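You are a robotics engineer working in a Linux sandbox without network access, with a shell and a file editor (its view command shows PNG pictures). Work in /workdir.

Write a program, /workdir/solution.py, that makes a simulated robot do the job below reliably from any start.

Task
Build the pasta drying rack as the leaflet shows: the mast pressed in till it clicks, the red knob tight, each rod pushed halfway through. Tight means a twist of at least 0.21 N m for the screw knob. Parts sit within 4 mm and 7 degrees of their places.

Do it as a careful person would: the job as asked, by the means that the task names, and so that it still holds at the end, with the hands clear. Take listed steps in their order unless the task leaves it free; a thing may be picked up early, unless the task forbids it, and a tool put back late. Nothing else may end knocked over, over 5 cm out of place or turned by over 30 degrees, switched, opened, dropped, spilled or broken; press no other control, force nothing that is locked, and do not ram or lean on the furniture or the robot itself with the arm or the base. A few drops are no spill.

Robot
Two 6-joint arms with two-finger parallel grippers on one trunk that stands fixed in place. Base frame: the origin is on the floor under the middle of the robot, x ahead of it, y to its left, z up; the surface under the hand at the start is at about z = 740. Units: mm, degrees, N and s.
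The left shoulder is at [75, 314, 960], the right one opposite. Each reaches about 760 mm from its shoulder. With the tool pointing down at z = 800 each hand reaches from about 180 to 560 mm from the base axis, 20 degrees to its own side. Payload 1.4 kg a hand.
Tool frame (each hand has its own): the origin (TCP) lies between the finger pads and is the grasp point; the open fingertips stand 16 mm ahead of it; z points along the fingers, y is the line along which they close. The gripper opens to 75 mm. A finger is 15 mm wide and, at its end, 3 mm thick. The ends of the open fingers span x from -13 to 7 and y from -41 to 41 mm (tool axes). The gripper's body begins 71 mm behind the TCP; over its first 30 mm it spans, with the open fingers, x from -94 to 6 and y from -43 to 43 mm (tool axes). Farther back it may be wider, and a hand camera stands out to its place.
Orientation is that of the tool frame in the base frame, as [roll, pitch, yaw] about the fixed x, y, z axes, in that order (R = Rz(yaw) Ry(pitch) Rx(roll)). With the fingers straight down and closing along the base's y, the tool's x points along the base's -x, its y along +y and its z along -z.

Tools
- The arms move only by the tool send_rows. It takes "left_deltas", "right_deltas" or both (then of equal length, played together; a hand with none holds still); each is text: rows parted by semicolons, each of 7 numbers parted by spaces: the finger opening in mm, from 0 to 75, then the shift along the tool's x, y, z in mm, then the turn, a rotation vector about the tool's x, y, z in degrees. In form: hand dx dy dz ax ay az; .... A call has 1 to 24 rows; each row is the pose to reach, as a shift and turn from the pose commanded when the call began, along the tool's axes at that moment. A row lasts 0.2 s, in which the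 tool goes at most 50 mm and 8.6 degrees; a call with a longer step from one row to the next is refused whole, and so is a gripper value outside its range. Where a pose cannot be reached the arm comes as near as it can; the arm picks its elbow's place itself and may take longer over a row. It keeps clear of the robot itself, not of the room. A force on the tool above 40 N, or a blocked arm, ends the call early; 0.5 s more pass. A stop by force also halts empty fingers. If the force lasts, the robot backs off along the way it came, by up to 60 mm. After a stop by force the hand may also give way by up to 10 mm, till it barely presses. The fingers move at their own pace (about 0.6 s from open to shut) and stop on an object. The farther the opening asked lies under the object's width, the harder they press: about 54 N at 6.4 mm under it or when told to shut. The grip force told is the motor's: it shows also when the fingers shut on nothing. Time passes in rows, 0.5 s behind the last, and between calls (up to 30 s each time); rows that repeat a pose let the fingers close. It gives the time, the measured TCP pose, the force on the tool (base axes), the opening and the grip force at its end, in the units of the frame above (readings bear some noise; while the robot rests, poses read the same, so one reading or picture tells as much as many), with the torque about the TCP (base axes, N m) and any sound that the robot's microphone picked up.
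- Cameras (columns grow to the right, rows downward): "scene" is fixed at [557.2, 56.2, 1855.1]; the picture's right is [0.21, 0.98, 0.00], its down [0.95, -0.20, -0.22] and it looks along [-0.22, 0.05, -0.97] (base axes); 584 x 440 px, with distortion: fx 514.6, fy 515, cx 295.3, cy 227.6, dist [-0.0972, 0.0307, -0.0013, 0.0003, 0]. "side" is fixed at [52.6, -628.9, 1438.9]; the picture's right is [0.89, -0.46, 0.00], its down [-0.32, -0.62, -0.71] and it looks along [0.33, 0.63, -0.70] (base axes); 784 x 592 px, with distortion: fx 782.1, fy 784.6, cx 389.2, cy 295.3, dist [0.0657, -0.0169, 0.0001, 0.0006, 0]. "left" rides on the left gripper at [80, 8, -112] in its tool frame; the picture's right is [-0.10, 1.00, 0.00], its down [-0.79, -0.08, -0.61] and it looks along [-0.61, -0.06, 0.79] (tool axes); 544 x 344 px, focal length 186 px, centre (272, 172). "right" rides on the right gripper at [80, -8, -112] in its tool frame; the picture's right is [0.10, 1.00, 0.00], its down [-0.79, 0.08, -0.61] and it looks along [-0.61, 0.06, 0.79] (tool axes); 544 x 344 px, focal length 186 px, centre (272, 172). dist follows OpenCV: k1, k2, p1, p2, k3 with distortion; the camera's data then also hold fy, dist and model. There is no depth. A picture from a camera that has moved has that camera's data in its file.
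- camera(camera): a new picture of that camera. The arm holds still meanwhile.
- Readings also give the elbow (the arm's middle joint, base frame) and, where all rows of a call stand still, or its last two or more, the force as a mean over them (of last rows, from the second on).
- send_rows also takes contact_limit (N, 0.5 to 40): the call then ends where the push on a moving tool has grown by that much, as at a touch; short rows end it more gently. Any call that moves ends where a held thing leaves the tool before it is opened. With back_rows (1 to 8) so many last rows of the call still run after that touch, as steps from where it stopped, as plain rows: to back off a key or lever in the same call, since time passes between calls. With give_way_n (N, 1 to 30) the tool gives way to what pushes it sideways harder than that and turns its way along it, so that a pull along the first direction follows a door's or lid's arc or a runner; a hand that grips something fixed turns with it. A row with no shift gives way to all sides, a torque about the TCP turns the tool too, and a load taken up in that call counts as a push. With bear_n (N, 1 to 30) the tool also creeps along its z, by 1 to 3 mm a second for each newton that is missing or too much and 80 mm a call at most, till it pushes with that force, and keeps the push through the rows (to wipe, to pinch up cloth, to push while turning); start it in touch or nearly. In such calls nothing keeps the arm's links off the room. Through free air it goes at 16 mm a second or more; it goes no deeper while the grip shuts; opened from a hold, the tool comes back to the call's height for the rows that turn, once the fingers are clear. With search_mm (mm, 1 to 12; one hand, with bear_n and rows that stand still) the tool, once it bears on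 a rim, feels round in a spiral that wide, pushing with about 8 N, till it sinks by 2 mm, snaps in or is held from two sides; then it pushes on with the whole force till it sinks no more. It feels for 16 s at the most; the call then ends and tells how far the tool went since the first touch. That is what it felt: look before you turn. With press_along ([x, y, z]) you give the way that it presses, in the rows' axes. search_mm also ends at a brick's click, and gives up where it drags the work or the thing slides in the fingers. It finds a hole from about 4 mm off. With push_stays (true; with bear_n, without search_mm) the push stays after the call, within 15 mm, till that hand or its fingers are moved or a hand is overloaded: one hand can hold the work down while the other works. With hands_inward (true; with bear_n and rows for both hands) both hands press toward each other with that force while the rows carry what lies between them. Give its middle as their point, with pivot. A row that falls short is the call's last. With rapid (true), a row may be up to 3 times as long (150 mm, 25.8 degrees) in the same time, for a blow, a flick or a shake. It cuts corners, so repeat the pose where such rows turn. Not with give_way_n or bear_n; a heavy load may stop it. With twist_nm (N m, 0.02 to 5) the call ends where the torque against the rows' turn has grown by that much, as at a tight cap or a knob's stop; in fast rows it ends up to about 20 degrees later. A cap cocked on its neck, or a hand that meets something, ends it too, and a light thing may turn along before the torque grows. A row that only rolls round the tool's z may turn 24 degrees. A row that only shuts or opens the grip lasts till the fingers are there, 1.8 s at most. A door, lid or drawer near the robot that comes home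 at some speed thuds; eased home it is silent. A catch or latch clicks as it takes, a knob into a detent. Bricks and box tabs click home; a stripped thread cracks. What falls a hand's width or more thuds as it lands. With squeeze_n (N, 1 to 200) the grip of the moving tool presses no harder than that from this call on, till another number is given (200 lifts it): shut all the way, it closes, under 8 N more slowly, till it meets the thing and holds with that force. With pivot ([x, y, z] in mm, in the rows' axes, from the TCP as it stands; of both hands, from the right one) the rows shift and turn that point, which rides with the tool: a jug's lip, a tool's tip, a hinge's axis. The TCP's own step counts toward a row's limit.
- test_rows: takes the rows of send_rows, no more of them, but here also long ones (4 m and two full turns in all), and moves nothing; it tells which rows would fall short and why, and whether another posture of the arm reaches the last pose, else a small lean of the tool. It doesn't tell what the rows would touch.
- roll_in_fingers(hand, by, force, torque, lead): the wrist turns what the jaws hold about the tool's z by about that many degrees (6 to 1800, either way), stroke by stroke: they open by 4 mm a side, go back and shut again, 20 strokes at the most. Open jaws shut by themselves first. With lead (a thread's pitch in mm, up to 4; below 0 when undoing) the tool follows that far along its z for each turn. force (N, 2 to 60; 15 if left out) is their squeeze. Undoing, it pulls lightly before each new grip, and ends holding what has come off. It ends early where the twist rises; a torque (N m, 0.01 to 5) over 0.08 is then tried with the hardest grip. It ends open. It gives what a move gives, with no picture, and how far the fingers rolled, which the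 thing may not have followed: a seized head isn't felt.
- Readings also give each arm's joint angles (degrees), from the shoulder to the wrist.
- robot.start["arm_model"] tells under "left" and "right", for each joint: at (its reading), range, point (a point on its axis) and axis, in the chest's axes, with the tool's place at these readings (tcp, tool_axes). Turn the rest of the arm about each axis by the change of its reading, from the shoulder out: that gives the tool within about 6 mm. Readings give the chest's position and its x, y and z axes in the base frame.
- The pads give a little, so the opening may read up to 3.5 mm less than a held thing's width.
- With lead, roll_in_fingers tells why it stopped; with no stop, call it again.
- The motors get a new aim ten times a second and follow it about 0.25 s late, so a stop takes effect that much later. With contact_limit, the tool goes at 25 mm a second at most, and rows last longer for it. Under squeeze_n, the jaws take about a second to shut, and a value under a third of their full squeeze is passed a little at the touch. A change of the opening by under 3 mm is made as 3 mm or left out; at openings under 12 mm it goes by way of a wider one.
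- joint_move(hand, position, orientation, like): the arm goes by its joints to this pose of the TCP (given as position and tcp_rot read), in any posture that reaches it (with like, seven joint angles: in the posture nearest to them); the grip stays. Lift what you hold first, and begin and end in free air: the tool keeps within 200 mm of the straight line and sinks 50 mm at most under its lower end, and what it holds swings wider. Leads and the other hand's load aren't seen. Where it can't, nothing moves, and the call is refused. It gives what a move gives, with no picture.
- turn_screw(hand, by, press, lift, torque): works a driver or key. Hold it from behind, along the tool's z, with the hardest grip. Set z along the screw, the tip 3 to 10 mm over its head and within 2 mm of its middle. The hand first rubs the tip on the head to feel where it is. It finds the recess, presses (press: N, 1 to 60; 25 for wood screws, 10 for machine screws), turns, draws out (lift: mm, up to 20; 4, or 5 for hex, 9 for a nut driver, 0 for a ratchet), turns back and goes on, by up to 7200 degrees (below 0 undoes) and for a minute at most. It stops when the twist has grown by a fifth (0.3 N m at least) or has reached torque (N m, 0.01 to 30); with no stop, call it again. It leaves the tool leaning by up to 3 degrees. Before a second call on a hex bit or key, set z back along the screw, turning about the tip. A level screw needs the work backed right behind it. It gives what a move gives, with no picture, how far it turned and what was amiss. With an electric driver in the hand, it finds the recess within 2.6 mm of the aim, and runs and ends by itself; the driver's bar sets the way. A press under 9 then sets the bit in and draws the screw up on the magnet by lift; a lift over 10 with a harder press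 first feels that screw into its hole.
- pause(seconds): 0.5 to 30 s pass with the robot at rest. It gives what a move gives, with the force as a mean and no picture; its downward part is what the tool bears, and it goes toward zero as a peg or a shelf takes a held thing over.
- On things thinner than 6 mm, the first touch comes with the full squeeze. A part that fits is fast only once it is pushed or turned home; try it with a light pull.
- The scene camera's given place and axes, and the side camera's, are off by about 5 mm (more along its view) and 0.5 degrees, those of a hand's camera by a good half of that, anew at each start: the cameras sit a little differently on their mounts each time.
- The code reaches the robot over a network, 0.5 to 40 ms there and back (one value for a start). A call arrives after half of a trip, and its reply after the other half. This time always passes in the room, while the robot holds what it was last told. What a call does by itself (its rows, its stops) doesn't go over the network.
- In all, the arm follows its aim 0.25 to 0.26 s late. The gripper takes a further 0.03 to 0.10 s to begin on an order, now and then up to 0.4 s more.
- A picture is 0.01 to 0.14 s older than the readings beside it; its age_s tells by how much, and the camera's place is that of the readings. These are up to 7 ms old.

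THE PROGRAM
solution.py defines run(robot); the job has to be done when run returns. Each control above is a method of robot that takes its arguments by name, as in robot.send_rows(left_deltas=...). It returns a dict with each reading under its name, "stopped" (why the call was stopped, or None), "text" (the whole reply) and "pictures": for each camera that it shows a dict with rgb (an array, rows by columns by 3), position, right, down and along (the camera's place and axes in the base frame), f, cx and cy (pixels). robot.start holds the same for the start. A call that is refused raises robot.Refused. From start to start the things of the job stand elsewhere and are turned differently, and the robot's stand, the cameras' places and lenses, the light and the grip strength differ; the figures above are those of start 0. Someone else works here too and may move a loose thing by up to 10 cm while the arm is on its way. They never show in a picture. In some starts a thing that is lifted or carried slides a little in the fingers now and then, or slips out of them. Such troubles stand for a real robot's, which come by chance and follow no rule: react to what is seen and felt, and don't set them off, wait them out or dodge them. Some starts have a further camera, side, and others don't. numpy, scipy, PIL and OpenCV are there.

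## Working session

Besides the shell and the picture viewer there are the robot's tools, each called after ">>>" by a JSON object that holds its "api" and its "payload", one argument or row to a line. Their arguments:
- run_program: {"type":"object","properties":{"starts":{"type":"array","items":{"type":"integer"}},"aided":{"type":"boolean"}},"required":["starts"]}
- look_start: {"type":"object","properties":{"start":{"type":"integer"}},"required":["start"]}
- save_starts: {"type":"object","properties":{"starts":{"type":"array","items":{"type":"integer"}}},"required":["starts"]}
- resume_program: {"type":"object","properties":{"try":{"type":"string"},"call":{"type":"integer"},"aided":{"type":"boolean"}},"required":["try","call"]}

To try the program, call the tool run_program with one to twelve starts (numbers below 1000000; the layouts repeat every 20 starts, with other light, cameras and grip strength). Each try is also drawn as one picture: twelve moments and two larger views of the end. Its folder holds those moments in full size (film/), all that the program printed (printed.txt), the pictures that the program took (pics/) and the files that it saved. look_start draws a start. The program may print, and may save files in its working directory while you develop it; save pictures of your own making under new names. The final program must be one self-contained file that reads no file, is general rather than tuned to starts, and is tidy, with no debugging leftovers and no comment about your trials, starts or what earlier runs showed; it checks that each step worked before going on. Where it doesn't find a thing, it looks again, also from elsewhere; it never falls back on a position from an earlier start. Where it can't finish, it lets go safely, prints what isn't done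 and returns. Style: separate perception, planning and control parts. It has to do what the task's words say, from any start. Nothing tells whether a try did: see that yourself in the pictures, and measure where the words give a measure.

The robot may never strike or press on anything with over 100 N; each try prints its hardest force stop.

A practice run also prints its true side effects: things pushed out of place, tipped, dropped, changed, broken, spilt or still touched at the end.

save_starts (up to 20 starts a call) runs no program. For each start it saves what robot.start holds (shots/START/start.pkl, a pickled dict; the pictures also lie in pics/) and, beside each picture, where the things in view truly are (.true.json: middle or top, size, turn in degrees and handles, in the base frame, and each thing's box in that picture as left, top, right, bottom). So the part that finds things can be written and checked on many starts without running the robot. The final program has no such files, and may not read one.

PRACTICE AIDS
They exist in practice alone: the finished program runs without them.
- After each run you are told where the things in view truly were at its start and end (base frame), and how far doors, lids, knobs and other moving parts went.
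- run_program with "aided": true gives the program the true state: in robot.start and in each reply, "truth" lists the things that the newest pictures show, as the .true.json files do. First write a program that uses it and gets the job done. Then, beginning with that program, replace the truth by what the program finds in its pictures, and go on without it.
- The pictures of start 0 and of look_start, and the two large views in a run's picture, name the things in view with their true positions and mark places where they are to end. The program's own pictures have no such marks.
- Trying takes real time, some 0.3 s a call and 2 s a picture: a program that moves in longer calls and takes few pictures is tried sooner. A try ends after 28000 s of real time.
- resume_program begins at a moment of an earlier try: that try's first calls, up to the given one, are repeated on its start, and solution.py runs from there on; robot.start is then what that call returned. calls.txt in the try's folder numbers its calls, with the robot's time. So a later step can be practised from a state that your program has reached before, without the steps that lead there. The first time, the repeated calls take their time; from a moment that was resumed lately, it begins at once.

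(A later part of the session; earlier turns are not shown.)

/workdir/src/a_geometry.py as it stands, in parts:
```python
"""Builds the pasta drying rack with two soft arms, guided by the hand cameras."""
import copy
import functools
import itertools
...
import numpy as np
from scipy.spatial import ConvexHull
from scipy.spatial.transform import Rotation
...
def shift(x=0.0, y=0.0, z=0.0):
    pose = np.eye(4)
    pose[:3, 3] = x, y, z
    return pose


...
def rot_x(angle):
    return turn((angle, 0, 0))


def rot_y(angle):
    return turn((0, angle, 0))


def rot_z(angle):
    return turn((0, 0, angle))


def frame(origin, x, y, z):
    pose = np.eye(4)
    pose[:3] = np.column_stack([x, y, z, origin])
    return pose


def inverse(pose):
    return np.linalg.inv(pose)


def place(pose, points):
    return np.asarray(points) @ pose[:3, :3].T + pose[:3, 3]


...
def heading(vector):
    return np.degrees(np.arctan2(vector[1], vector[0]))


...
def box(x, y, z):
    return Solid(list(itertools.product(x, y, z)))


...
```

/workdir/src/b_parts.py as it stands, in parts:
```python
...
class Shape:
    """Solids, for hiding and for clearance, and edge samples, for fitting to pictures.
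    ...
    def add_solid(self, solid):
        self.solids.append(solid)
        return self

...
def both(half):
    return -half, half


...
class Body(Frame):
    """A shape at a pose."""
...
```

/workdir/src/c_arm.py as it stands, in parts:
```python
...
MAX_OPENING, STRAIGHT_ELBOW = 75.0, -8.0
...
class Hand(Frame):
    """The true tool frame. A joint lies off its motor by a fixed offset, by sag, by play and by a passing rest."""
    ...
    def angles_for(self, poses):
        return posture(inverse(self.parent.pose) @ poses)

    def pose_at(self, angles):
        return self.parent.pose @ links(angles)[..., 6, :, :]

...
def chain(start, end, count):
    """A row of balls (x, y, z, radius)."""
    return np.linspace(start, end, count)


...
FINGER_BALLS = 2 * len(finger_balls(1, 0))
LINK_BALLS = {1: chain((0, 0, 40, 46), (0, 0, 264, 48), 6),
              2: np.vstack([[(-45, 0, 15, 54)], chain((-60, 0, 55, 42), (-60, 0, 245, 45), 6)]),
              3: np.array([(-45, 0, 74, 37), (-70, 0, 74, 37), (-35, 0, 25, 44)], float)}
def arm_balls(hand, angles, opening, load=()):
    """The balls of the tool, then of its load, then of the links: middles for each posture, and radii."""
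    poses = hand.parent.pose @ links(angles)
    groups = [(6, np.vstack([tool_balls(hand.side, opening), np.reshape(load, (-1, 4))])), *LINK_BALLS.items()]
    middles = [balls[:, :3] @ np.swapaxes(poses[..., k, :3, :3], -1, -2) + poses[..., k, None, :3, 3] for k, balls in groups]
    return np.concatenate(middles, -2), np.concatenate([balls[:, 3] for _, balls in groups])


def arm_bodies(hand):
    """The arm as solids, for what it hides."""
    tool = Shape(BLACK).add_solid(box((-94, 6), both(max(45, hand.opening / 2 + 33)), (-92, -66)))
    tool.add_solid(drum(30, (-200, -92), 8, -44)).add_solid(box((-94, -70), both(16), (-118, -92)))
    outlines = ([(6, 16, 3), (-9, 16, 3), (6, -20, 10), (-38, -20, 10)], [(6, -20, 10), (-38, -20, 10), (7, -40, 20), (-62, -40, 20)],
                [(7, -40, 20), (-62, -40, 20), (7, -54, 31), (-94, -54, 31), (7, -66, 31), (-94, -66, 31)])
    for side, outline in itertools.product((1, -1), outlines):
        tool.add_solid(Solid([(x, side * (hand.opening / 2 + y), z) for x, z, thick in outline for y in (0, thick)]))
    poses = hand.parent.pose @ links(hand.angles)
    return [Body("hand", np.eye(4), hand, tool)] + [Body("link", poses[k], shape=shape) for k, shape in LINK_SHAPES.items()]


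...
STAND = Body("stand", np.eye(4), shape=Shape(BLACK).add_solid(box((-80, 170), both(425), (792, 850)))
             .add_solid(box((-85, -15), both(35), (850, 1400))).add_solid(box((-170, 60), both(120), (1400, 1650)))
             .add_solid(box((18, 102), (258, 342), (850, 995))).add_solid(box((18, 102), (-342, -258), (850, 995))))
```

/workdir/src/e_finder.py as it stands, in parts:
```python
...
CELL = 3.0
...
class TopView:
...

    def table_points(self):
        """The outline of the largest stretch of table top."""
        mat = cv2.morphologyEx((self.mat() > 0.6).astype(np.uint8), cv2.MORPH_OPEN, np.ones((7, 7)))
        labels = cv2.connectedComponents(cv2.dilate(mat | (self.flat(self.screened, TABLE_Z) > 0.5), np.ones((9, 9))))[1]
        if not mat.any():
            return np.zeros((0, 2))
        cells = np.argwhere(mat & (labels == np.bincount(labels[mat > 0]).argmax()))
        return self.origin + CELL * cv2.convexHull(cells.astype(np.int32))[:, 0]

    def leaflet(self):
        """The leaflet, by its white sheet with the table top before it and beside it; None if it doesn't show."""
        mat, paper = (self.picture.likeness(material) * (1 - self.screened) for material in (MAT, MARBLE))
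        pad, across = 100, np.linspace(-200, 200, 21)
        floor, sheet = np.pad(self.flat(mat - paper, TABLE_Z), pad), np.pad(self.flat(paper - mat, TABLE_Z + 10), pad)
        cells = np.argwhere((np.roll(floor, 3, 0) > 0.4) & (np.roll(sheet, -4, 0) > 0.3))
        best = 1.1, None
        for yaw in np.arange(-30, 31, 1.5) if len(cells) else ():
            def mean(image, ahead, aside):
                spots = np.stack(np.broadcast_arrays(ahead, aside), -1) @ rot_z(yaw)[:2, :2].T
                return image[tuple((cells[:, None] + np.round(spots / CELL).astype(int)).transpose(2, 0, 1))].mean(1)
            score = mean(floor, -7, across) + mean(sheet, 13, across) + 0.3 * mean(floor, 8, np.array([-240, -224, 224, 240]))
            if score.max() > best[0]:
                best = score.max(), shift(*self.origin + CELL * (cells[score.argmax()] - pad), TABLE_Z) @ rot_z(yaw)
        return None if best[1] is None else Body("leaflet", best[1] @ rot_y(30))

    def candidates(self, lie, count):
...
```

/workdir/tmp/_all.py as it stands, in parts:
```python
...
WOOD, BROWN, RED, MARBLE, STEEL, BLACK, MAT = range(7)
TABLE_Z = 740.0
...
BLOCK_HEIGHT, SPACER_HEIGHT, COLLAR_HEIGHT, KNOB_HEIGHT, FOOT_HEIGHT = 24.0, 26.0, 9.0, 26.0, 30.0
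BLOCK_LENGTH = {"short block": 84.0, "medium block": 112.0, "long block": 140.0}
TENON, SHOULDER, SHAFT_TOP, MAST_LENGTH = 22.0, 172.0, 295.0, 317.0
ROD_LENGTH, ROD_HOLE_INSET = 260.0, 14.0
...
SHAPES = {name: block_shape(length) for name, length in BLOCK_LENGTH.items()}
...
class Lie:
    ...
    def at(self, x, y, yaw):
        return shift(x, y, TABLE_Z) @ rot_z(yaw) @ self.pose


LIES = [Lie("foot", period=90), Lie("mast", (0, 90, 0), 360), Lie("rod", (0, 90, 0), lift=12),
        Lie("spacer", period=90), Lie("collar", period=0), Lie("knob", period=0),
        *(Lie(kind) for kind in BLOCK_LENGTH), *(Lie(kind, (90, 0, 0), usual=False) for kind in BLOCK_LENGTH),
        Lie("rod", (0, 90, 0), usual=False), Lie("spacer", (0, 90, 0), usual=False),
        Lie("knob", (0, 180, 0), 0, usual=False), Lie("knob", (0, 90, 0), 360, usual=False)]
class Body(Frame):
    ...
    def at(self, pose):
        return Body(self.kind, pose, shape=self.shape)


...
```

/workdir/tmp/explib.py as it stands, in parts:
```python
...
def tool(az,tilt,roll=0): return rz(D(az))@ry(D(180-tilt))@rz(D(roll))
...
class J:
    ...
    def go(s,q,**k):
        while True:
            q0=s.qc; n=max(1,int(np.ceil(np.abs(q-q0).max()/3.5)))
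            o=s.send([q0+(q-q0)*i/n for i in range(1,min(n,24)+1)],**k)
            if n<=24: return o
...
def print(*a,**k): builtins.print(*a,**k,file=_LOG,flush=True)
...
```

View /workdir/tmp/a.png

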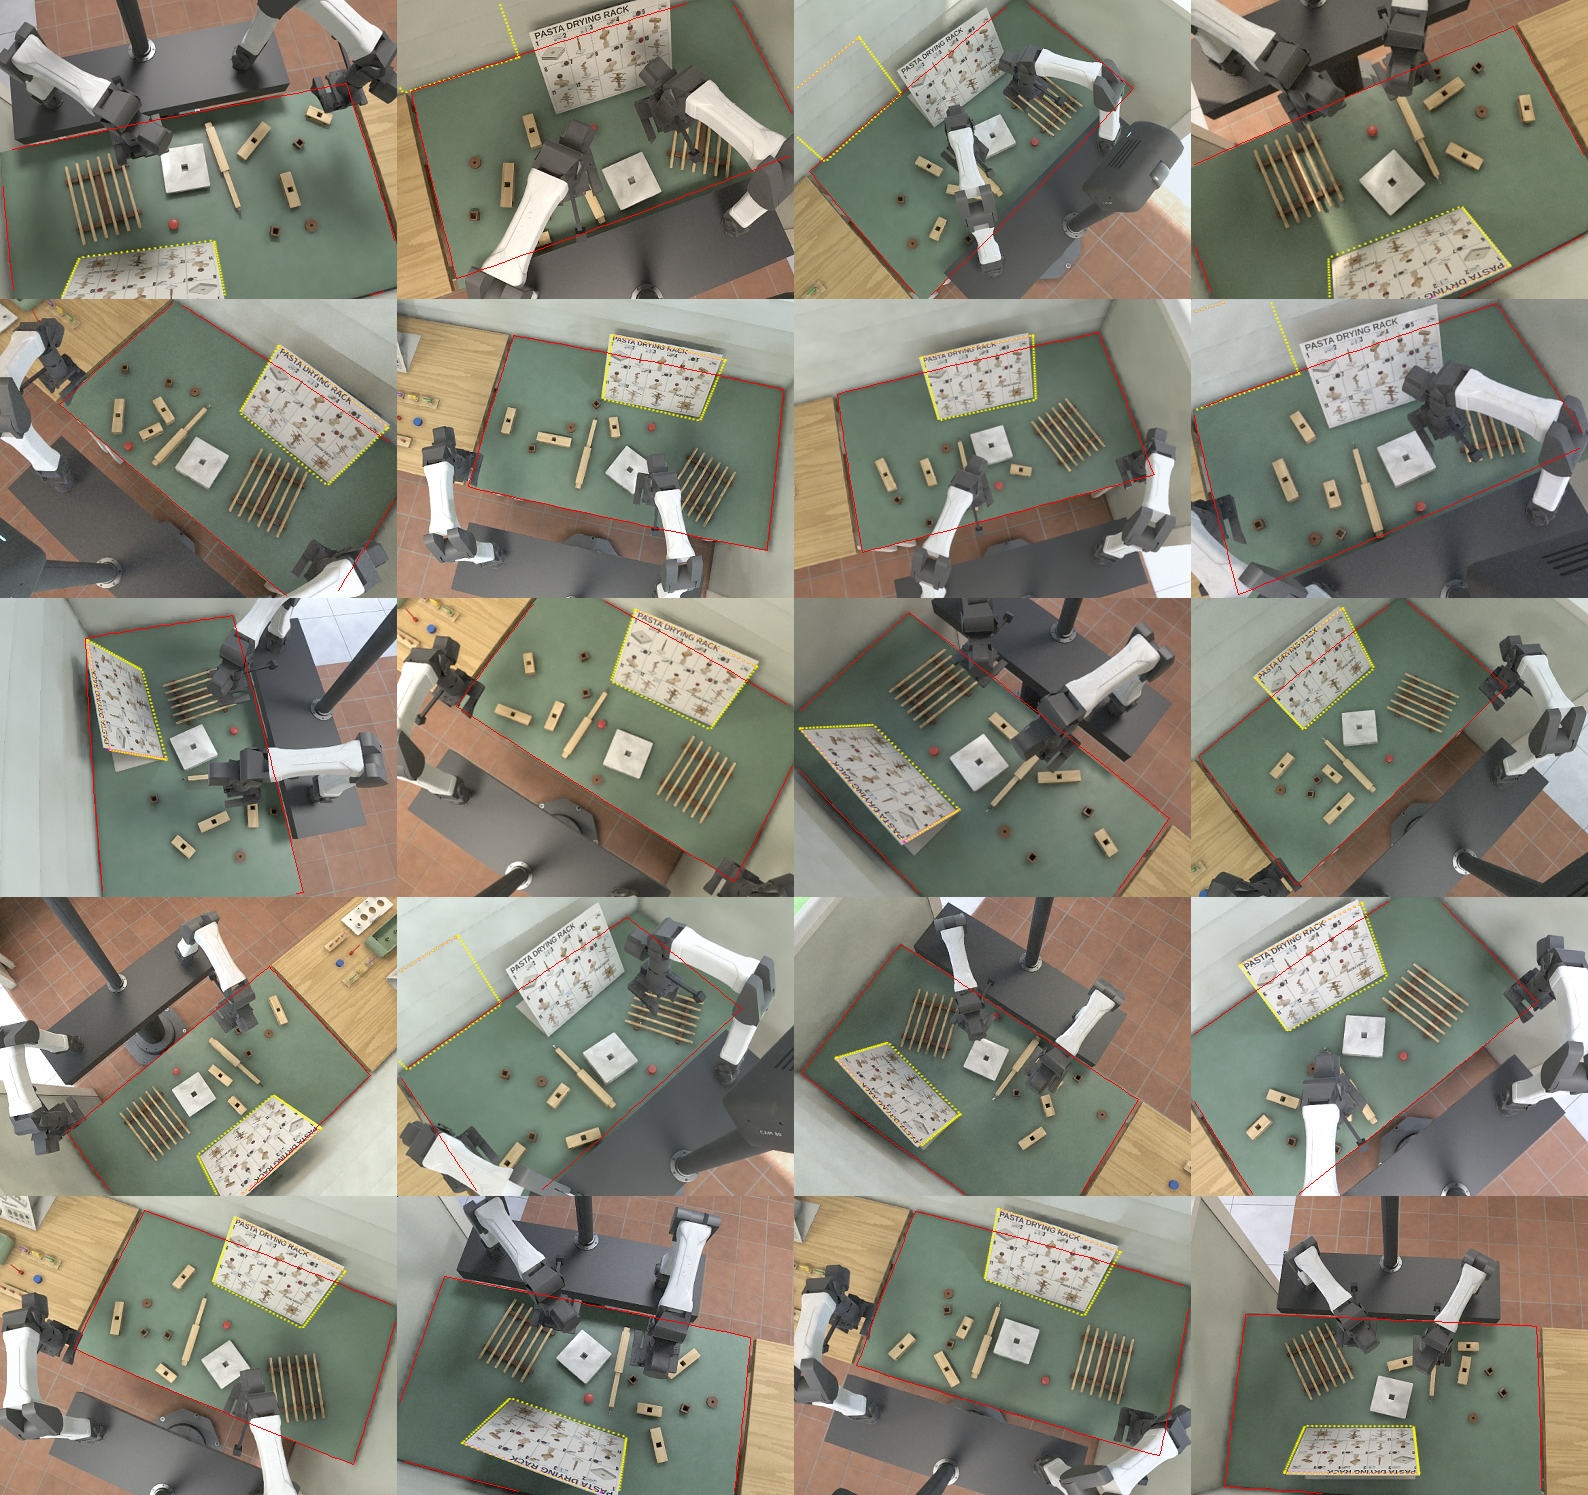

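```bash
cd /workdir; python3 - <<'EOF'
s=open('/workdir/src/e_finder.py').read()
s=s.replace('''    def table_points(self):
        """The outline of the largest stretch of table top."""''','''    def table_span(self):
        """The least and the greatest x and y of the largest stretch of table top; None if there is none."""''')
s=s.replace('''            return np.zeros((0, 2))
''','''            return None
''').replace("return self.origin + CELL * cv2.convexHull(cells.astype(np.int32))[:, 0]","return self.origin + CELL * np.percentile(cells, (0.05, 99.95), axis=0)")
s=s.replace("def leaflet(self):","def leaflet(self, table):").replace('''        best = 1.1, None
''','''        cells = cells[self.origin[0] + CELL * (cells[:, 0] - pad) < table[1, 0] - 90]
        best = 0.9, None
''')
open('/workdir/src/e_finder.py','w').write(s)
s=open('/workdir/src/c_arm.py').read()
s=s.replace('''    outlines = ([''','''    tool.add_solid(box((-15, 75), both(13), (-128, -116))).add_solid(box((88, 106), both(20), (-137, -106)))
    outlines = ([''')
open('/workdir/src/c_arm.py','w').write(s)
EOF
cat > src/f_room.py <<'EOF'


# =====================================================================================
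# Planning: clearances and paths
# =====================================================================================

FAR = 30.0
TRANSIT_MARGIN = 12.0


def load_balls(body, pose):
    """Balls round a body, which is at the pose in the tool frame."""
    balls = []
    for solid in body.shape.solids:
        half = np.ptp(solid.corners, axis=0) / 2
        way, radius = np.eye(3)[half.argmax()] * half.max(), np.hypot(*np.sort(half)[:2])
        count = int(np.clip(2 * half.max() / radius, 2, 22))
        ends = place(pose, [solid.middle - way * (1 - 1 / count), solid.middle + way * (1 - 1 / count)])
        balls.append(chain((*ends[0], radius), (*ends[1], radius), count))
    return np.vstack(balls)


def furniture(table):
    """The table, and a wall at each of its three far edges."""
    (front, right), (back, left) = table
    top = Shape(MAT).add_solid(box((front - 10, 2000), both(2000), (TABLE_Z - 200, TABLE_Z)))
    walls = Shape(MAT).add_solid(box((back - 10, 2000), both(2000), (0, 2000)))
    walls.add_solid(box(both(2000), (-2000, right - 10), (0, 2000))).add_solid(box((front, 2000), (left + 30, 2000), (0, 930)))
    return [Body("table", np.eye(4), shape=top), Body("walls", np.eye(4), shape=walls)]


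class Room:
    """What one arm has to keep clear of, as things stand at one moment."""

    def __init__(self, hand, bodies):
        self.hand, self.solids = hand, []
        for body in bodies:
            pose = body.pose
            back, grow = inverse(pose), 12.0 if body.kind in ("hand", "link") else 0.0
            self.solids += [(body, place(pose, solid.middle), solid.radius + grow, solid.planes @ back - (0, 0, 0, grow))
                            for solid in body.shape.solids]

    def clearance(self, angles, opening, load=(), touch=()):
        """For each posture the least gap, less an allowance for the bulky parts. The load may meet what is in touch."""
        angles = np.reshape(angles, (-1, 6))
        if len(angles) > 300:
            return np.concatenate([self.clearance(part, opening, load, touch) for part in np.array_split(angles, 2)])
        middles, radii = arm_balls(self.hand, np.nan_to_num(angles), opening, load)
        number = np.arange(len(radii))
        first_link = len(radii) - sum(len(balls) for balls in LINK_BALLS.values())
        is_load, is_link = (number >= first_link - len(load)) & (number < first_link), number >= first_link
        upper_arm = is_link & (number < first_link + len(LINK_BALLS[1]))
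        radii = radii + np.where(is_link, 8, np.where(is_load | (number < FINGER_BALLS), 0, 2))
        gaps, squares = np.full(middles.shape[:2], FAR), (middles ** 2).sum(-1)
        low, high = middles.min((0, 1)), middles.max((0, 1))
        for body, middle, radius, planes in self.solids:
            if np.linalg.norm(middle - np.clip(middle, low, high)) < radius + FAR + radii.max():
                near = squares - 2 * middles @ middle + middle @ middle < (radius + radii + FAR) ** 2
                near[:, (is_load & (body in touch)) | (upper_arm & (body is STAND))] = False
                near = np.nonzero(near)
                gaps[near] = np.minimum(gaps[near], (planes[:, :3] @ middles[near].T + planes[:, 3:]).max(0) - radii[near[1]])
        far_out = is_load | ((number < first_link - len(load)) & (number >= first_link - len(load) - 3))
        for mine, own in ((far_out, is_link), ((number < first_link) & (number % 3 == 0), upper_arm)):
            between = np.linalg.norm(middles[:, mine, None] - middles[:, None, own], axis=-1) - radii[own]
            gaps[:, mine] = np.minimum(gaps[:, mine], between.min(-1) - radii[mine] + TRANSIT_MARGIN)
        return np.where(np.isnan(angles).any(1), -99.0, gaps.min(1))

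    def path(self, start, goal, opening, load=(), margin=TRANSIT_MARGIN):
        """Postures from start to goal, between which the joints can go straight; None if none is found."""
        rng, nodes = np.random.default_rng(0), np.array([start, goal])
        at_ends = self.clearance(nodes, opening, load) - 1

        def passable(i, j):
            length = travel(nodes[i], nodes[j])
            shares = np.linspace(0, 1, int(length / 10) + 2)
            needed = np.full(len(shares), margin)
            for node, way in ((i, shares), (j, 1 - shares)):
                if node < 2:
                    needed = np.minimum(needed, at_ends[node] + 0.1 * length * way)
            postures = nodes[i] + shares[:, None] * (nodes[j] - nodes[i])
            return all((self.clearance(postures[k::step], opening, load) >= needed[k::step]).all()
                       for k, step in ((len(shares) // 8, max(len(shares) // 4, 1)), (0, 1)))

        checked = {}
        for attempt in range(5):
            if attempt:
                fresh = self._detours(start, goal, attempt, rng)
                fresh = fresh[self.hand.leeway(fresh) > 3]
                nodes = np.vstack([nodes, fresh[self.clearance(fresh, opening, load) > margin + 2][:20]])
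            costs = travel(nodes[:, None], nodes[None]) + 40
            for _ in range(60):
                for (i, j), free in checked.items():
                    costs[i, j] = costs[j, i] = costs[i, j] if free else 0
                before, route = dijkstra(costs, indices=1, return_predecessors=True)[1], [0]
                while before[route[-1]] >= 0:
                    route.append(before[route[-1]])
                if route[-1] != 1:
                    break
                for pair in (tuple(sorted(pair)) for pair in itertools.pairwise(route)):
                    if pair not in checked:
                        checked[pair] = passable(*pair)
                    if not checked[pair]:
                        break
                else:
                    return nodes[route]
        return None

    def _detours(self, start, goal, attempt, rng):
        """Postures to go by: at first the ends lifted or drawn back, later chance ones."""
        if attempt > 1:
            around = start + rng.uniform(0, 1, (60, 1)).round() * (goal - start) * rng.uniform(0.6, 1, (60, 6))
            return around + rng.normal(size=(60, 6)) * (10, 12, 10, 14, 14, 18) * (attempt - 1) - (0, 10, 0, 0, 0, 0)
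        ends = np.array([start, goal, (start + goal) / 2])
        poses = self.hand.pose_at(ends[:2])
        moved = [shift(0, 0, 70) @ poses, poses @ shift(0, 0, -70), shift(0, 0, 150) @ poses]
        return np.vstack([*map(self.hand.angles_for, moved), *(ends - (0, lean, bend, 0, 0, 0) for lean, bend in ((15, 5), (35, -10))),
                          np.column_stack([ends[:, 0], np.tile(FOLDED[1:], (3, 1))])])


FOLDED = np.array([0, -50, 140, 45, 0, 0], float)


def travel(a, b):
    """About how far (mm) the farthest bit of the arm goes between two postures."""
    return np.linalg.norm((a - b) * (8, 8, 7, 5, 4, 3), axis=-1)
EOF
sed -i 's/^from scipy.spatial import ConvexHull/from scipy.sparse.csgraph import dijkstra\nfrom scipy.spatial import ConvexHull/' src/a_geometry.py
cat > src/g_grasps.py <<'EOF'


# =====================================================================================
# Planning: grips, and where a gripped part can be taken
# =====================================================================================

HOVER = 45.0
TILTS = np.array([-35, -25, -15, -5, 5, 15, 22, 29, 35, 40, 45, 50, 55])


def tool_axes(azimuth, tilt):
    """The tool pointing down, then leaning by tilt so that it points toward the azimuth."""
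    return rot_z(azimuth) @ rot_y(180 - tilt)


def stations(body):
    """Where a lying part may be gripped: (way along it from its middle, drawback)."""
    upright = abs(body.pose[2, 2]) > 0.7
    if body.kind == "mast":
        return [(z - MAST_LENGTH / 2, abs(z - 150) / 25) for z in (45, 75, 105, 130, 155)]
    if body.kind == "rod":
        return [(s * sign, drawback) for s, drawback in ((0, 0), (45, 1), (56, 0), (105, 2), (116, 4)) for sign in (1, -1)][1:]
    if body.kind in BLOCK_LENGTH:
        end = BLOCK_LENGTH[body.kind] / 2
        return [(s * sign, s / 30) for s in sorted({0, 16, 26, 34, end - 8}) for sign in ((1, -1) if s else (1,))]
    return [(0, 0)] if upright or body.kind == "spacer" else [(1, 0)]


class Grips:
    """Ways to grip a lying part from above: tool poses in the part's frame, with widths and drawbacks."""

    def __init__(self, body):
        pose, size = body.pose, body.shape.size
        corners, upright = place(pose, body.shape.corners), abs(pose[2, 2]) > 0.7
        along = pose[:3, 0 if upright or body.kind in BLOCK_LENGTH else 2]
        step = 180 if not upright or body.kind in BLOCK_LENGTH else 90 if body.kind == "spacer" else 15
        top = corners[:, 2].max() - TABLE_Z
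        depth = {"rod": max(top - 15, 1.5), "collar": 1.3, "knob": 7.0}.get(body.kind, 3.5)
        rows = []
        for azimuth, (way, drawback), tilt in itertools.product(heading(along) + np.arange(0, 360, step), stations(body), TILTS):
            axes = tool_axes(azimuth, tilt)
            corner = np.clip(tilt / 4 - 1.5, -9, 6)
            sunk = -min(place(axes, [(6 - corner, 0, 0), (-9 - corner, 0, 0)])[:, 2])
            for height in (depth, top - 10) if tilt >= 50 and top - 10 > depth + 4 else (depth,):
                tip = np.r_[(body.middle + way * along)[:2], TABLE_Z + height + sunk]
                width = size[np.abs(axes[:3, 1] @ pose[:3, :3]).argmax()]
                rows.append((shift(*tip) @ axes @ shift(-corner, 0, -16), width, drawback + 4 * (height > depth)))
        tools, self.widths, self.drawbacks = map(np.array, zip(*rows))
        self.poses = inverse(pose) @ tools


def open_width(width):
    return min(MAX_OPENING, width + (22 if width > 20 else 13))


class Destination:
    """Where a part is to go: for each variant, the poses that it passes, from hovering to seated."""

    def __init__(self, poses, touch=(), least=None, drawbacks=None):
        self.poses, self.touch = np.asarray(poses), list(touch)
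        self.least = self.poses.shape[1] if least is None else least
        self.drawbacks = np.zeros(len(self.poses)) if drawbacks is None else np.asarray(drawbacks)


Plan = collections.namedtuple("Plan", "score side grip width variant reached")


def merit(leeway, clearance):
    """What the room left to the joints (degrees) and round the arm (mm) is worth; below -50 it won't do."""
    worth = -20 * np.exp(-leeway / 6) - 16 * np.exp(-np.clip(clearance, 0, None) / 5)
    return np.where((leeway > 1.5) & (clearance > 0), worth, -99)


def pick_merits(room, pose, grips, chosen=slice(None)):
    """For each grip, how well the arm can take the part from the pose with it."""
    tools, widths = pose @ grips.poses[chosen], grips.widths[chosen]
    angles = room.hand.angles_for(np.stack([tools, shift(0, 0, HOVER) @ tools], 1))
    leeway, clearance = room.hand.leeway(angles).min(1), np.full(len(tools), -1.0)
    for width in np.unique(widths):
        mine = (widths == width) & (leeway > 1.5)
        if mine.any():
            clearance[mine] = room.clearance(angles[mine], open_width(width), floor=False).reshape(-1, 2).min(1)
    return merit(leeway, clearance)


def best_delivery(room, body, grips, widths, worths, destination, tries=150):
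    """The best pair of a grip and a variant of the destination, given what each grip is worth. None if none will do."""
    hand, least = room.hand, destination.least
    angles = hand.angles_for(destination.poses[None] @ grips[:, None, None])
    leeway = hand.leeway(angles)
    hopes = merit(leeway[..., :least].min(-1), FAR) + worths[:, None] - destination.drawbacks
    best = None
    for k in np.argsort(-hopes, axis=None)[:tries]:
        grip, variant = np.unravel_index(k, hopes.shape)
        if hopes[grip, variant] < (-70 if best is None else best.score + 0.5):
            break
        load = load_balls(body, inverse(grips[grip]))
        clearance = room.clearance(angles[grip, variant], widths[grip] + 4, load, destination.touch, floor=False)
        merits = merit(np.minimum.accumulate(leeway[grip, variant]), np.minimum.accumulate(clearance))[least - 1:]
        merits = merits - 3.0 * np.arange(len(merits))[::-1]
        score = merits.max() + worths[grip] - destination.drawbacks[variant]
        if score > (-70 if best is None else best.score):
            best = Plan(score, hand.side, grips[grip], widths[grip], variant, least + merits.argmax())
    return best


def best_plan(rooms, body, destination):
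    """The best way, with either arm, to take a lying part to the destination in one go."""
    grips, plans = Grips(body), []
    for room in rooms:
        worths = pick_merits(room, body.pose, grips) - grips.drawbacks
        good = worths > -50
        if good.any():
            plans.append(best_delivery(room, body, grips.poses[good], grips.widths[good], worths[good], destination))
    return max(filter(None, plans), default=None, key=lambda plan: plan.score)


def flipped(kind):
    """The part upside down in the same room."""
    return shift(0, 0, SHAPES[kind].size[2]) @ rot_x(180)


STACK = ["short block", "spacer", "medium block", "spacer", "long block", "collar", "knob"]
SEATS = SHOULDER + np.cumsum([0] + [SHAPES[kind].size[2] for kind in STACK[:-1]])
SOCKET_DEPTH = TENON


def into_socket(foot):
    heights = FOOT_HEIGHT + np.array([30, 5, -SOCKET_DEPTH])
    return Destination([[foot.pose @ shift(0, 0, z) @ rot_z(yaw) for z in heights] for yaw in range(0, 360, 90)], [foot])


def onto_mast(mast, level, yaws, touch):
    """Down the mast to a seat. The last stretch may be left to the part's weight if the hand has no room for it."""
    kind, seat = STACK[level], SEATS[level]
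    last = np.arange(min(45, (SHAFT_TOP - seat - 26) // 15 * 15), 0, -15)
    heights = np.r_[MAST_LENGTH + 25, MAST_LENGTH, max(seat, SHAFT_TOP - 26), seat + last, seat]
    flips = [np.eye(4)] if kind == "knob" else [np.eye(4), flipped(kind)]
    poses = [[mast.pose @ shift(0, 0, z) @ rot_z(yaw) @ flip for z in heights] for yaw in yaws for flip in flips]
    return Destination(poses, touch, min(4, len(heights)))


def rod_hole(block, end):
    """The frame of a rod hole's middle, with z through it."""
    return block.pose @ shift(end * (BLOCK_LENGTH[block.kind] / 2 - ROD_HOLE_INSET), 0, BLOCK_HEIGHT / 2) @ rot_x(90)


def through_hole(holes, touch):
    """A rod goes halfway through any of the holes, from either side, either end first and rolled any way."""
    ways = np.array([-ROD_LENGTH - 18 - 25, -ROD_LENGTH, -0.75 * ROD_LENGTH, -ROD_LENGTH / 2])
    return Destination([[hole @ rot_x(side) @ rot_z(roll) @ shift(0, 0, way) @ flip for way in ways] for hole in holes
                        for side in (0, 180) for roll in range(0, 360, 15) for flip in (np.eye(4), flipped("rod"))], touch)
EOF
python3 - <<'EOF'
s=open('/workdir/src/a_geometry.py').read()
s=s.replace("import copy\n","import collections\nimport copy\n"); open('/workdir/src/a_geometry.py','w').write(s)
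s=open('/workdir/src/f_room.py').read()
s=s.replace('''    def clearance(self, angles, opening, load=(), touch=()):
        """For each posture the least gap, less an allowance for the bulky parts. The load may meet what is in touch."""''','''    def clearance(self, angles, opening, load=(), touch=(), floor=True):
        """For each posture the least gap, less an allowance for the bulky parts.

        The load may meet what is in touch. Without floor, the fingertips and the load may meet the table.
        """''').replace("self.clearance(part, opening, load, touch)","self.clearance(part, opening, load, touch, floor)")
s=s.replace('''                near = np.nonzero(near)
''','''                if body.kind == "table" and not floor:
                    near[:, is_load | is_tip] = False
                near = np.nonzero(near)
''').replace('''        radii = radii + np.where''','''        is_tip = (number < FINGER_BALLS) & (radii < 4.2)
        radii = radii + np.where''')
open('/workdir/src/f_room.py','w').write(s)
EOF
cat > tmp/p1.py <<'EOF'
from dev import *
import time
# how good is each step for a rack at (x,y,yaw), any grip assumed pickable
H={h:Hand(h) for h in ('left','right')}
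def rack(x,y,yaw,n):
    foot=Body('foot',shift(x,y,740)@rot_z(yaw)); mast=Body('mast',foot.pose@shift(0,0,8))
    return [foot,mast]+[Body(k,mast.pose@shift(0,0,SEATS[i])@rot_z(90*(i==2))) for i,k in enumerate(STACK)][:n]
def gr(kind,lim=(-40,45)):
    b=Body(kind,[l for l in LIES if l.kind==kind][0].at(400,0,0)); g=Grips(b); t=np.degrees(np.arctan2(-(b.pose@g.poses)[:,2,0],-(b.pose@g.poses)[:,2,2])); k=(t>=lim[0])&(t<=lim[1]+.1)
    if kind in('collar','knob','spacer'): k&=np.arange(len(k))<len(k)/(4 if kind=='spacer' else 24)
    return b,g.poses[k],g.widths[k],-g.drawbacks[k],t[k]
env=furniture([(150,-600),(900,600)])+[STAND]
def ev(h,bodies,kind,dest,lim=(-40,45)):
    b,P,W,w,t=gr(kind,lim); p=best_delivery(Room(H[h],env+bodies),b,P,W,w,dest)
    if p is None: return '   ----   '
    i=[np.allclose(p.grip,q) for q in P].index(True); return '%4.0f t%3.0f %d'%(p.score,t[i],dest.poses.shape[1]-p.reached)
for x,y in ((290,50),(340,0),(400,0),(450,0),(500,0),(550,0),(400,-100),(400,80)):
  for yaw in (0,22,45,67):
    t0=time.time(); R=rack(x,y,yaw,7); out=[ev('left',R[:1],'mast',into_socket(R[0]))]
    for lv in (0,1,2,4,5):
        out.append(ev('left',R[:2+lv],STACK[lv],onto_mast(R[1],lv,{0:(0,180),2:(90,270),4:(0,180),1:range(0,360,90),5:range(0,360,15)}[lv],R)))
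    out.append('|'); rods=[]
    for lv in (0,2,4):
        for end in (1,-1):
            hole=rod_hole(R[2+lv],end); out.append(ev('right',R+rods,'rod',through_hole([hole],R+rods))); rods.append(Body('rod',hole@shift(0,0,-130)))
    print(x,y,'%2d'%yaw,*out,'%.1fs'%(time.time()-t0))
EOF
./py tmp/p1.py
```

```text
290 50  0   -0 t-35 0   -8 t 45 0  -12 t 45 2   -5 t 45 0   -4 t 45 0  -10 t 45 0 |    ----     -16 t 40 0    ----      -1 t 22 0   -0 t 40 0   -1 t 22 0 3.7s
290 50 22   -1 t 40 0    ----     -11 t 45 2   -2 t 45 0    ----     -10 t 45 0 |    ----       ----       ----      -1 t 29 0  -13 t 15 0   -1 t 29 0 3.9s
290 50 45   -1 t-35 0    ----     -11 t 45 2   -2 t 45 0    ----     -10 t 45 0 |   -3 t-35 0   -1 t-25 0    ----     -10 t 35 0   -0 t-15 0   -0 t-15 0 3.2s
290 50 67   -0 t 35 0    ----     -11 t 45 2   -2 t 45 0  -13 t 45 0  -10 t 45 0 |    ----      -1 t -5 0   -6 t 40 0    ----      -1 t  5 0   -0 t 15 0 2.9s
340 0  0   -0 t-35 0   -7 t 45 0  -12 t 45 2   -4 t 45 0   -4 t 45 0  -10 t 45 0 |    ----      -2 t 29 0    ----      -1 t 22 0    ----      -1 t 29 0 3.9s
340 0 22   -0 t-35 0    ----     -11 t 45 2   -2 t 45 0    ----     -10 t 45 0 |    ----      -5 t  5 0    ----      -1 t 29 0   -4 t  5 0   -0 t 15 0 3.6s
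340 0 45   -0 t-35 0    ----     -11 t 45 2   -2 t 45 0    ----     -10 t 45 0 |    ----      -1 t-15 0    ----       ----      -0 t -5 0   -0 t -5 0 2.9s
340 0 67   -0 t-35 0    ----     -11 t 45 2   -2 t 45 0    ----     -10 t 45 0 |    ----      -1 t  5 0   -1 t 29 0    ----      -1 t  5 0   -0 t 15 0 3.2s
400 0  0   -0 t-35 0   -5 t 45 0  -12 t 45 2  -10 t 45 0   -4 t 45 0  -10 t 45 0 |    ----      -1 t 22 0    ----      -1 t 29 0    ----      -1 t 22 0 3.8s
400 0 22   -0 t-35 0    ----     -11 t 45 2   -2 t 45 0    ----     -10 t 45 0 |    ----      -0 t  5 0    ----      -1 t 29 0   -0 t-35 0   -0 t  5 0 3.3s
400 0 45   -0 t-35 0    ----     -11 t 45 2   -2 t 45 0    ----     -10 t 45 0 |  -10 t-25 0   -1 t  5 0   -1 t 35 0   -1 t 45 0   -0 t -5 0   -0 t  5 0 3.0s
400 0 67   -0 t-35 0    ----     -11 t 45 2   -2 t 45 0    ----     -10 t 45 0 |    ----      -1 t  5 0   -1 t 29 0    ----       ----      -1 t 22 0 2.3s
450 0  0   -0 t-35 0   -5 t 45 0  -13 t 45 2    ----      -3 t 45 0  -10 t 45 0 |    ----      -1 t 22 0    ----      -1 t 29 0    ----      -1 t 22 0 2.0s
450 0 22   -0 t-35 0    ----     -11 t 45 2   -2 t 45 0    ----     -10 t 45 0 |   -3 t-35 0   -0 t  5 0   -5 t 40 0   -1 t 29 0   -0 t-25 0   -0 t  5 0 1.5s
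450 0 45   -0 t-35 0    ----     -11 t 45 2   -2 t 45 0    ----     -10 t 45 0 |  -10 t-25 0   -0 t -5 0   -0 t 35 0   -1 t 40 0   -1 t  5 0   -0 t 15 0 1.3s
450 0 67   -0 t-35 0    ----     -11 t 45 2   -2 t 45 0    ----     -10 t 45 0 |    ----      -1 t 15 0   -1 t 29 0    ----       ----      -1 t 15 0 1.9s
500 0  0   -0 t-35 0   -8 t 45 0    ----       ----      -4 t 45 0  -10 t 45 0 |    ----      -2 t 29 0    ----      -1 t 29 0   -6 t 29 0   -1 t 22 0 2.5s
500 0 22   -0 t-35 0    ----       ----      -4 t 45 0    ----     -10 t 45 0 |   -5 t-25 0   -0 t  5 0   -1 t 40 0   -0 t 35 0   -0 t-25 0   -0 t  5 0 1.9s
500 0 45   -0 t-25 0    ----     -12 t 45 2   -2 t 45 0    ----     -10 t 45 0 |   -5 t-25 0   -0 t -5 0   -0 t 35 0   -1 t 45 0   -0 t-25 0   -0 t  5 0 1.5s
500 0 67   -0 t-25 0    ----     -12 t 45 2   -2 t 45 0    ----     -10 t 45 0 |    ----      -1 t 22 0   -1 t 29 0    ----       ----      -2 t 15 0 2.8s
550 0  0   -0 t-25 0    ----       ----       ----       ----       ----    |    ----      -3 t 35 0    ----      -0 t 35 0   -2 t 35 0   -1 t 22 0 2.0s
550 0 22   -0 t-25 0    ----       ----       ----       ----       ----    |   -5 t-25 0   -0 t -5 0   -0 t 40 0   -0 t 40 0   -0 t -5 0   -0 t -5 0 1.6s
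550 0 45   -0 t-25 0    ----       ----      -2 t 45 0    ----       ----    |   -3 t-35 0   -0 t  5 0   -0 t 35 0   -0 t 45 0   -1 t-35 0   -0 t  5 0 1.7s
550 0 67   -0 t-25 0    ----       ----      -2 t 45 0    ----       ----    |    ----      -6 t 15 0   -0 t 35 0    ----      -0 t 40 0   -0 t 35 0 2.6s
400 -100  0   -0 t-35 0    ----       ----       ----       ----     -10 t 45 0 |    ----      -1 t  5 0    ----      -1 t 29 0  -13 t 15 0   -1 t 22 0 2.4s
400 -100 22   -0 t-25 0    ----     -11 t 45 2   -2 t 45 0    ----     -10 t 45 0 |    ----      -1 t -5 0    ----       ----      -0 t -5 0   -0 t 15 0 1.5s
400 -100 45   -0 t-35 0    ----     -11 t 45 2   -2 t 45 0    ----     -10 t 45 0 |   -3 t-35 0   -1 t -5 0    ----       ----      -1 t  5 0   -0 t 15 0 1.9s
400 -100 67   -0 t-25 0    ----     -15 t 45 2   -2 t 45 0    ----     -10 t 45 0 |    ----      -7 t 15 0   -1 t 29 0    ----       ----      -1 t 22 0 2.8s
400 80  0   -0 t-35 0   -4 t 45 0  -11 t 45 2  -17 t 45 1   -3 t 45 0   -9 t 45 0 |    ----      -4 t 45 0    ----      -0 t 35 0   -0 t 40 0   -0 t 40 0 2.7s
400 80 22   -0 t-35 0  -14 t-35 1  -11 t 45 2   -2 t 45 0   -7 t 45 0  -10 t 45 0 |    ----      -7 t 22 0    ----      -1 t 29 0    ----      -1 t 15 0 4.1s
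400 80 45   -0 t-35 0    ----     -11 t 45 2   -2 t 45 0    ----     -10 t 45 0 |  -10 t-25 0   -0 t-15 0   -0 t 40 0   -0 t 35 0   -0 t -5 0   -0 t -5 0 2.7s
400 80 67   -0 t-35 0    ----     -11 t 45 2   -2 t 45 0    ----     -10 t 45 0 |    ----      -0 t  5 0   -1 t 29 0   -5 t 40 0   -4 t-35 0   -0 t  5 0 3.6s
```

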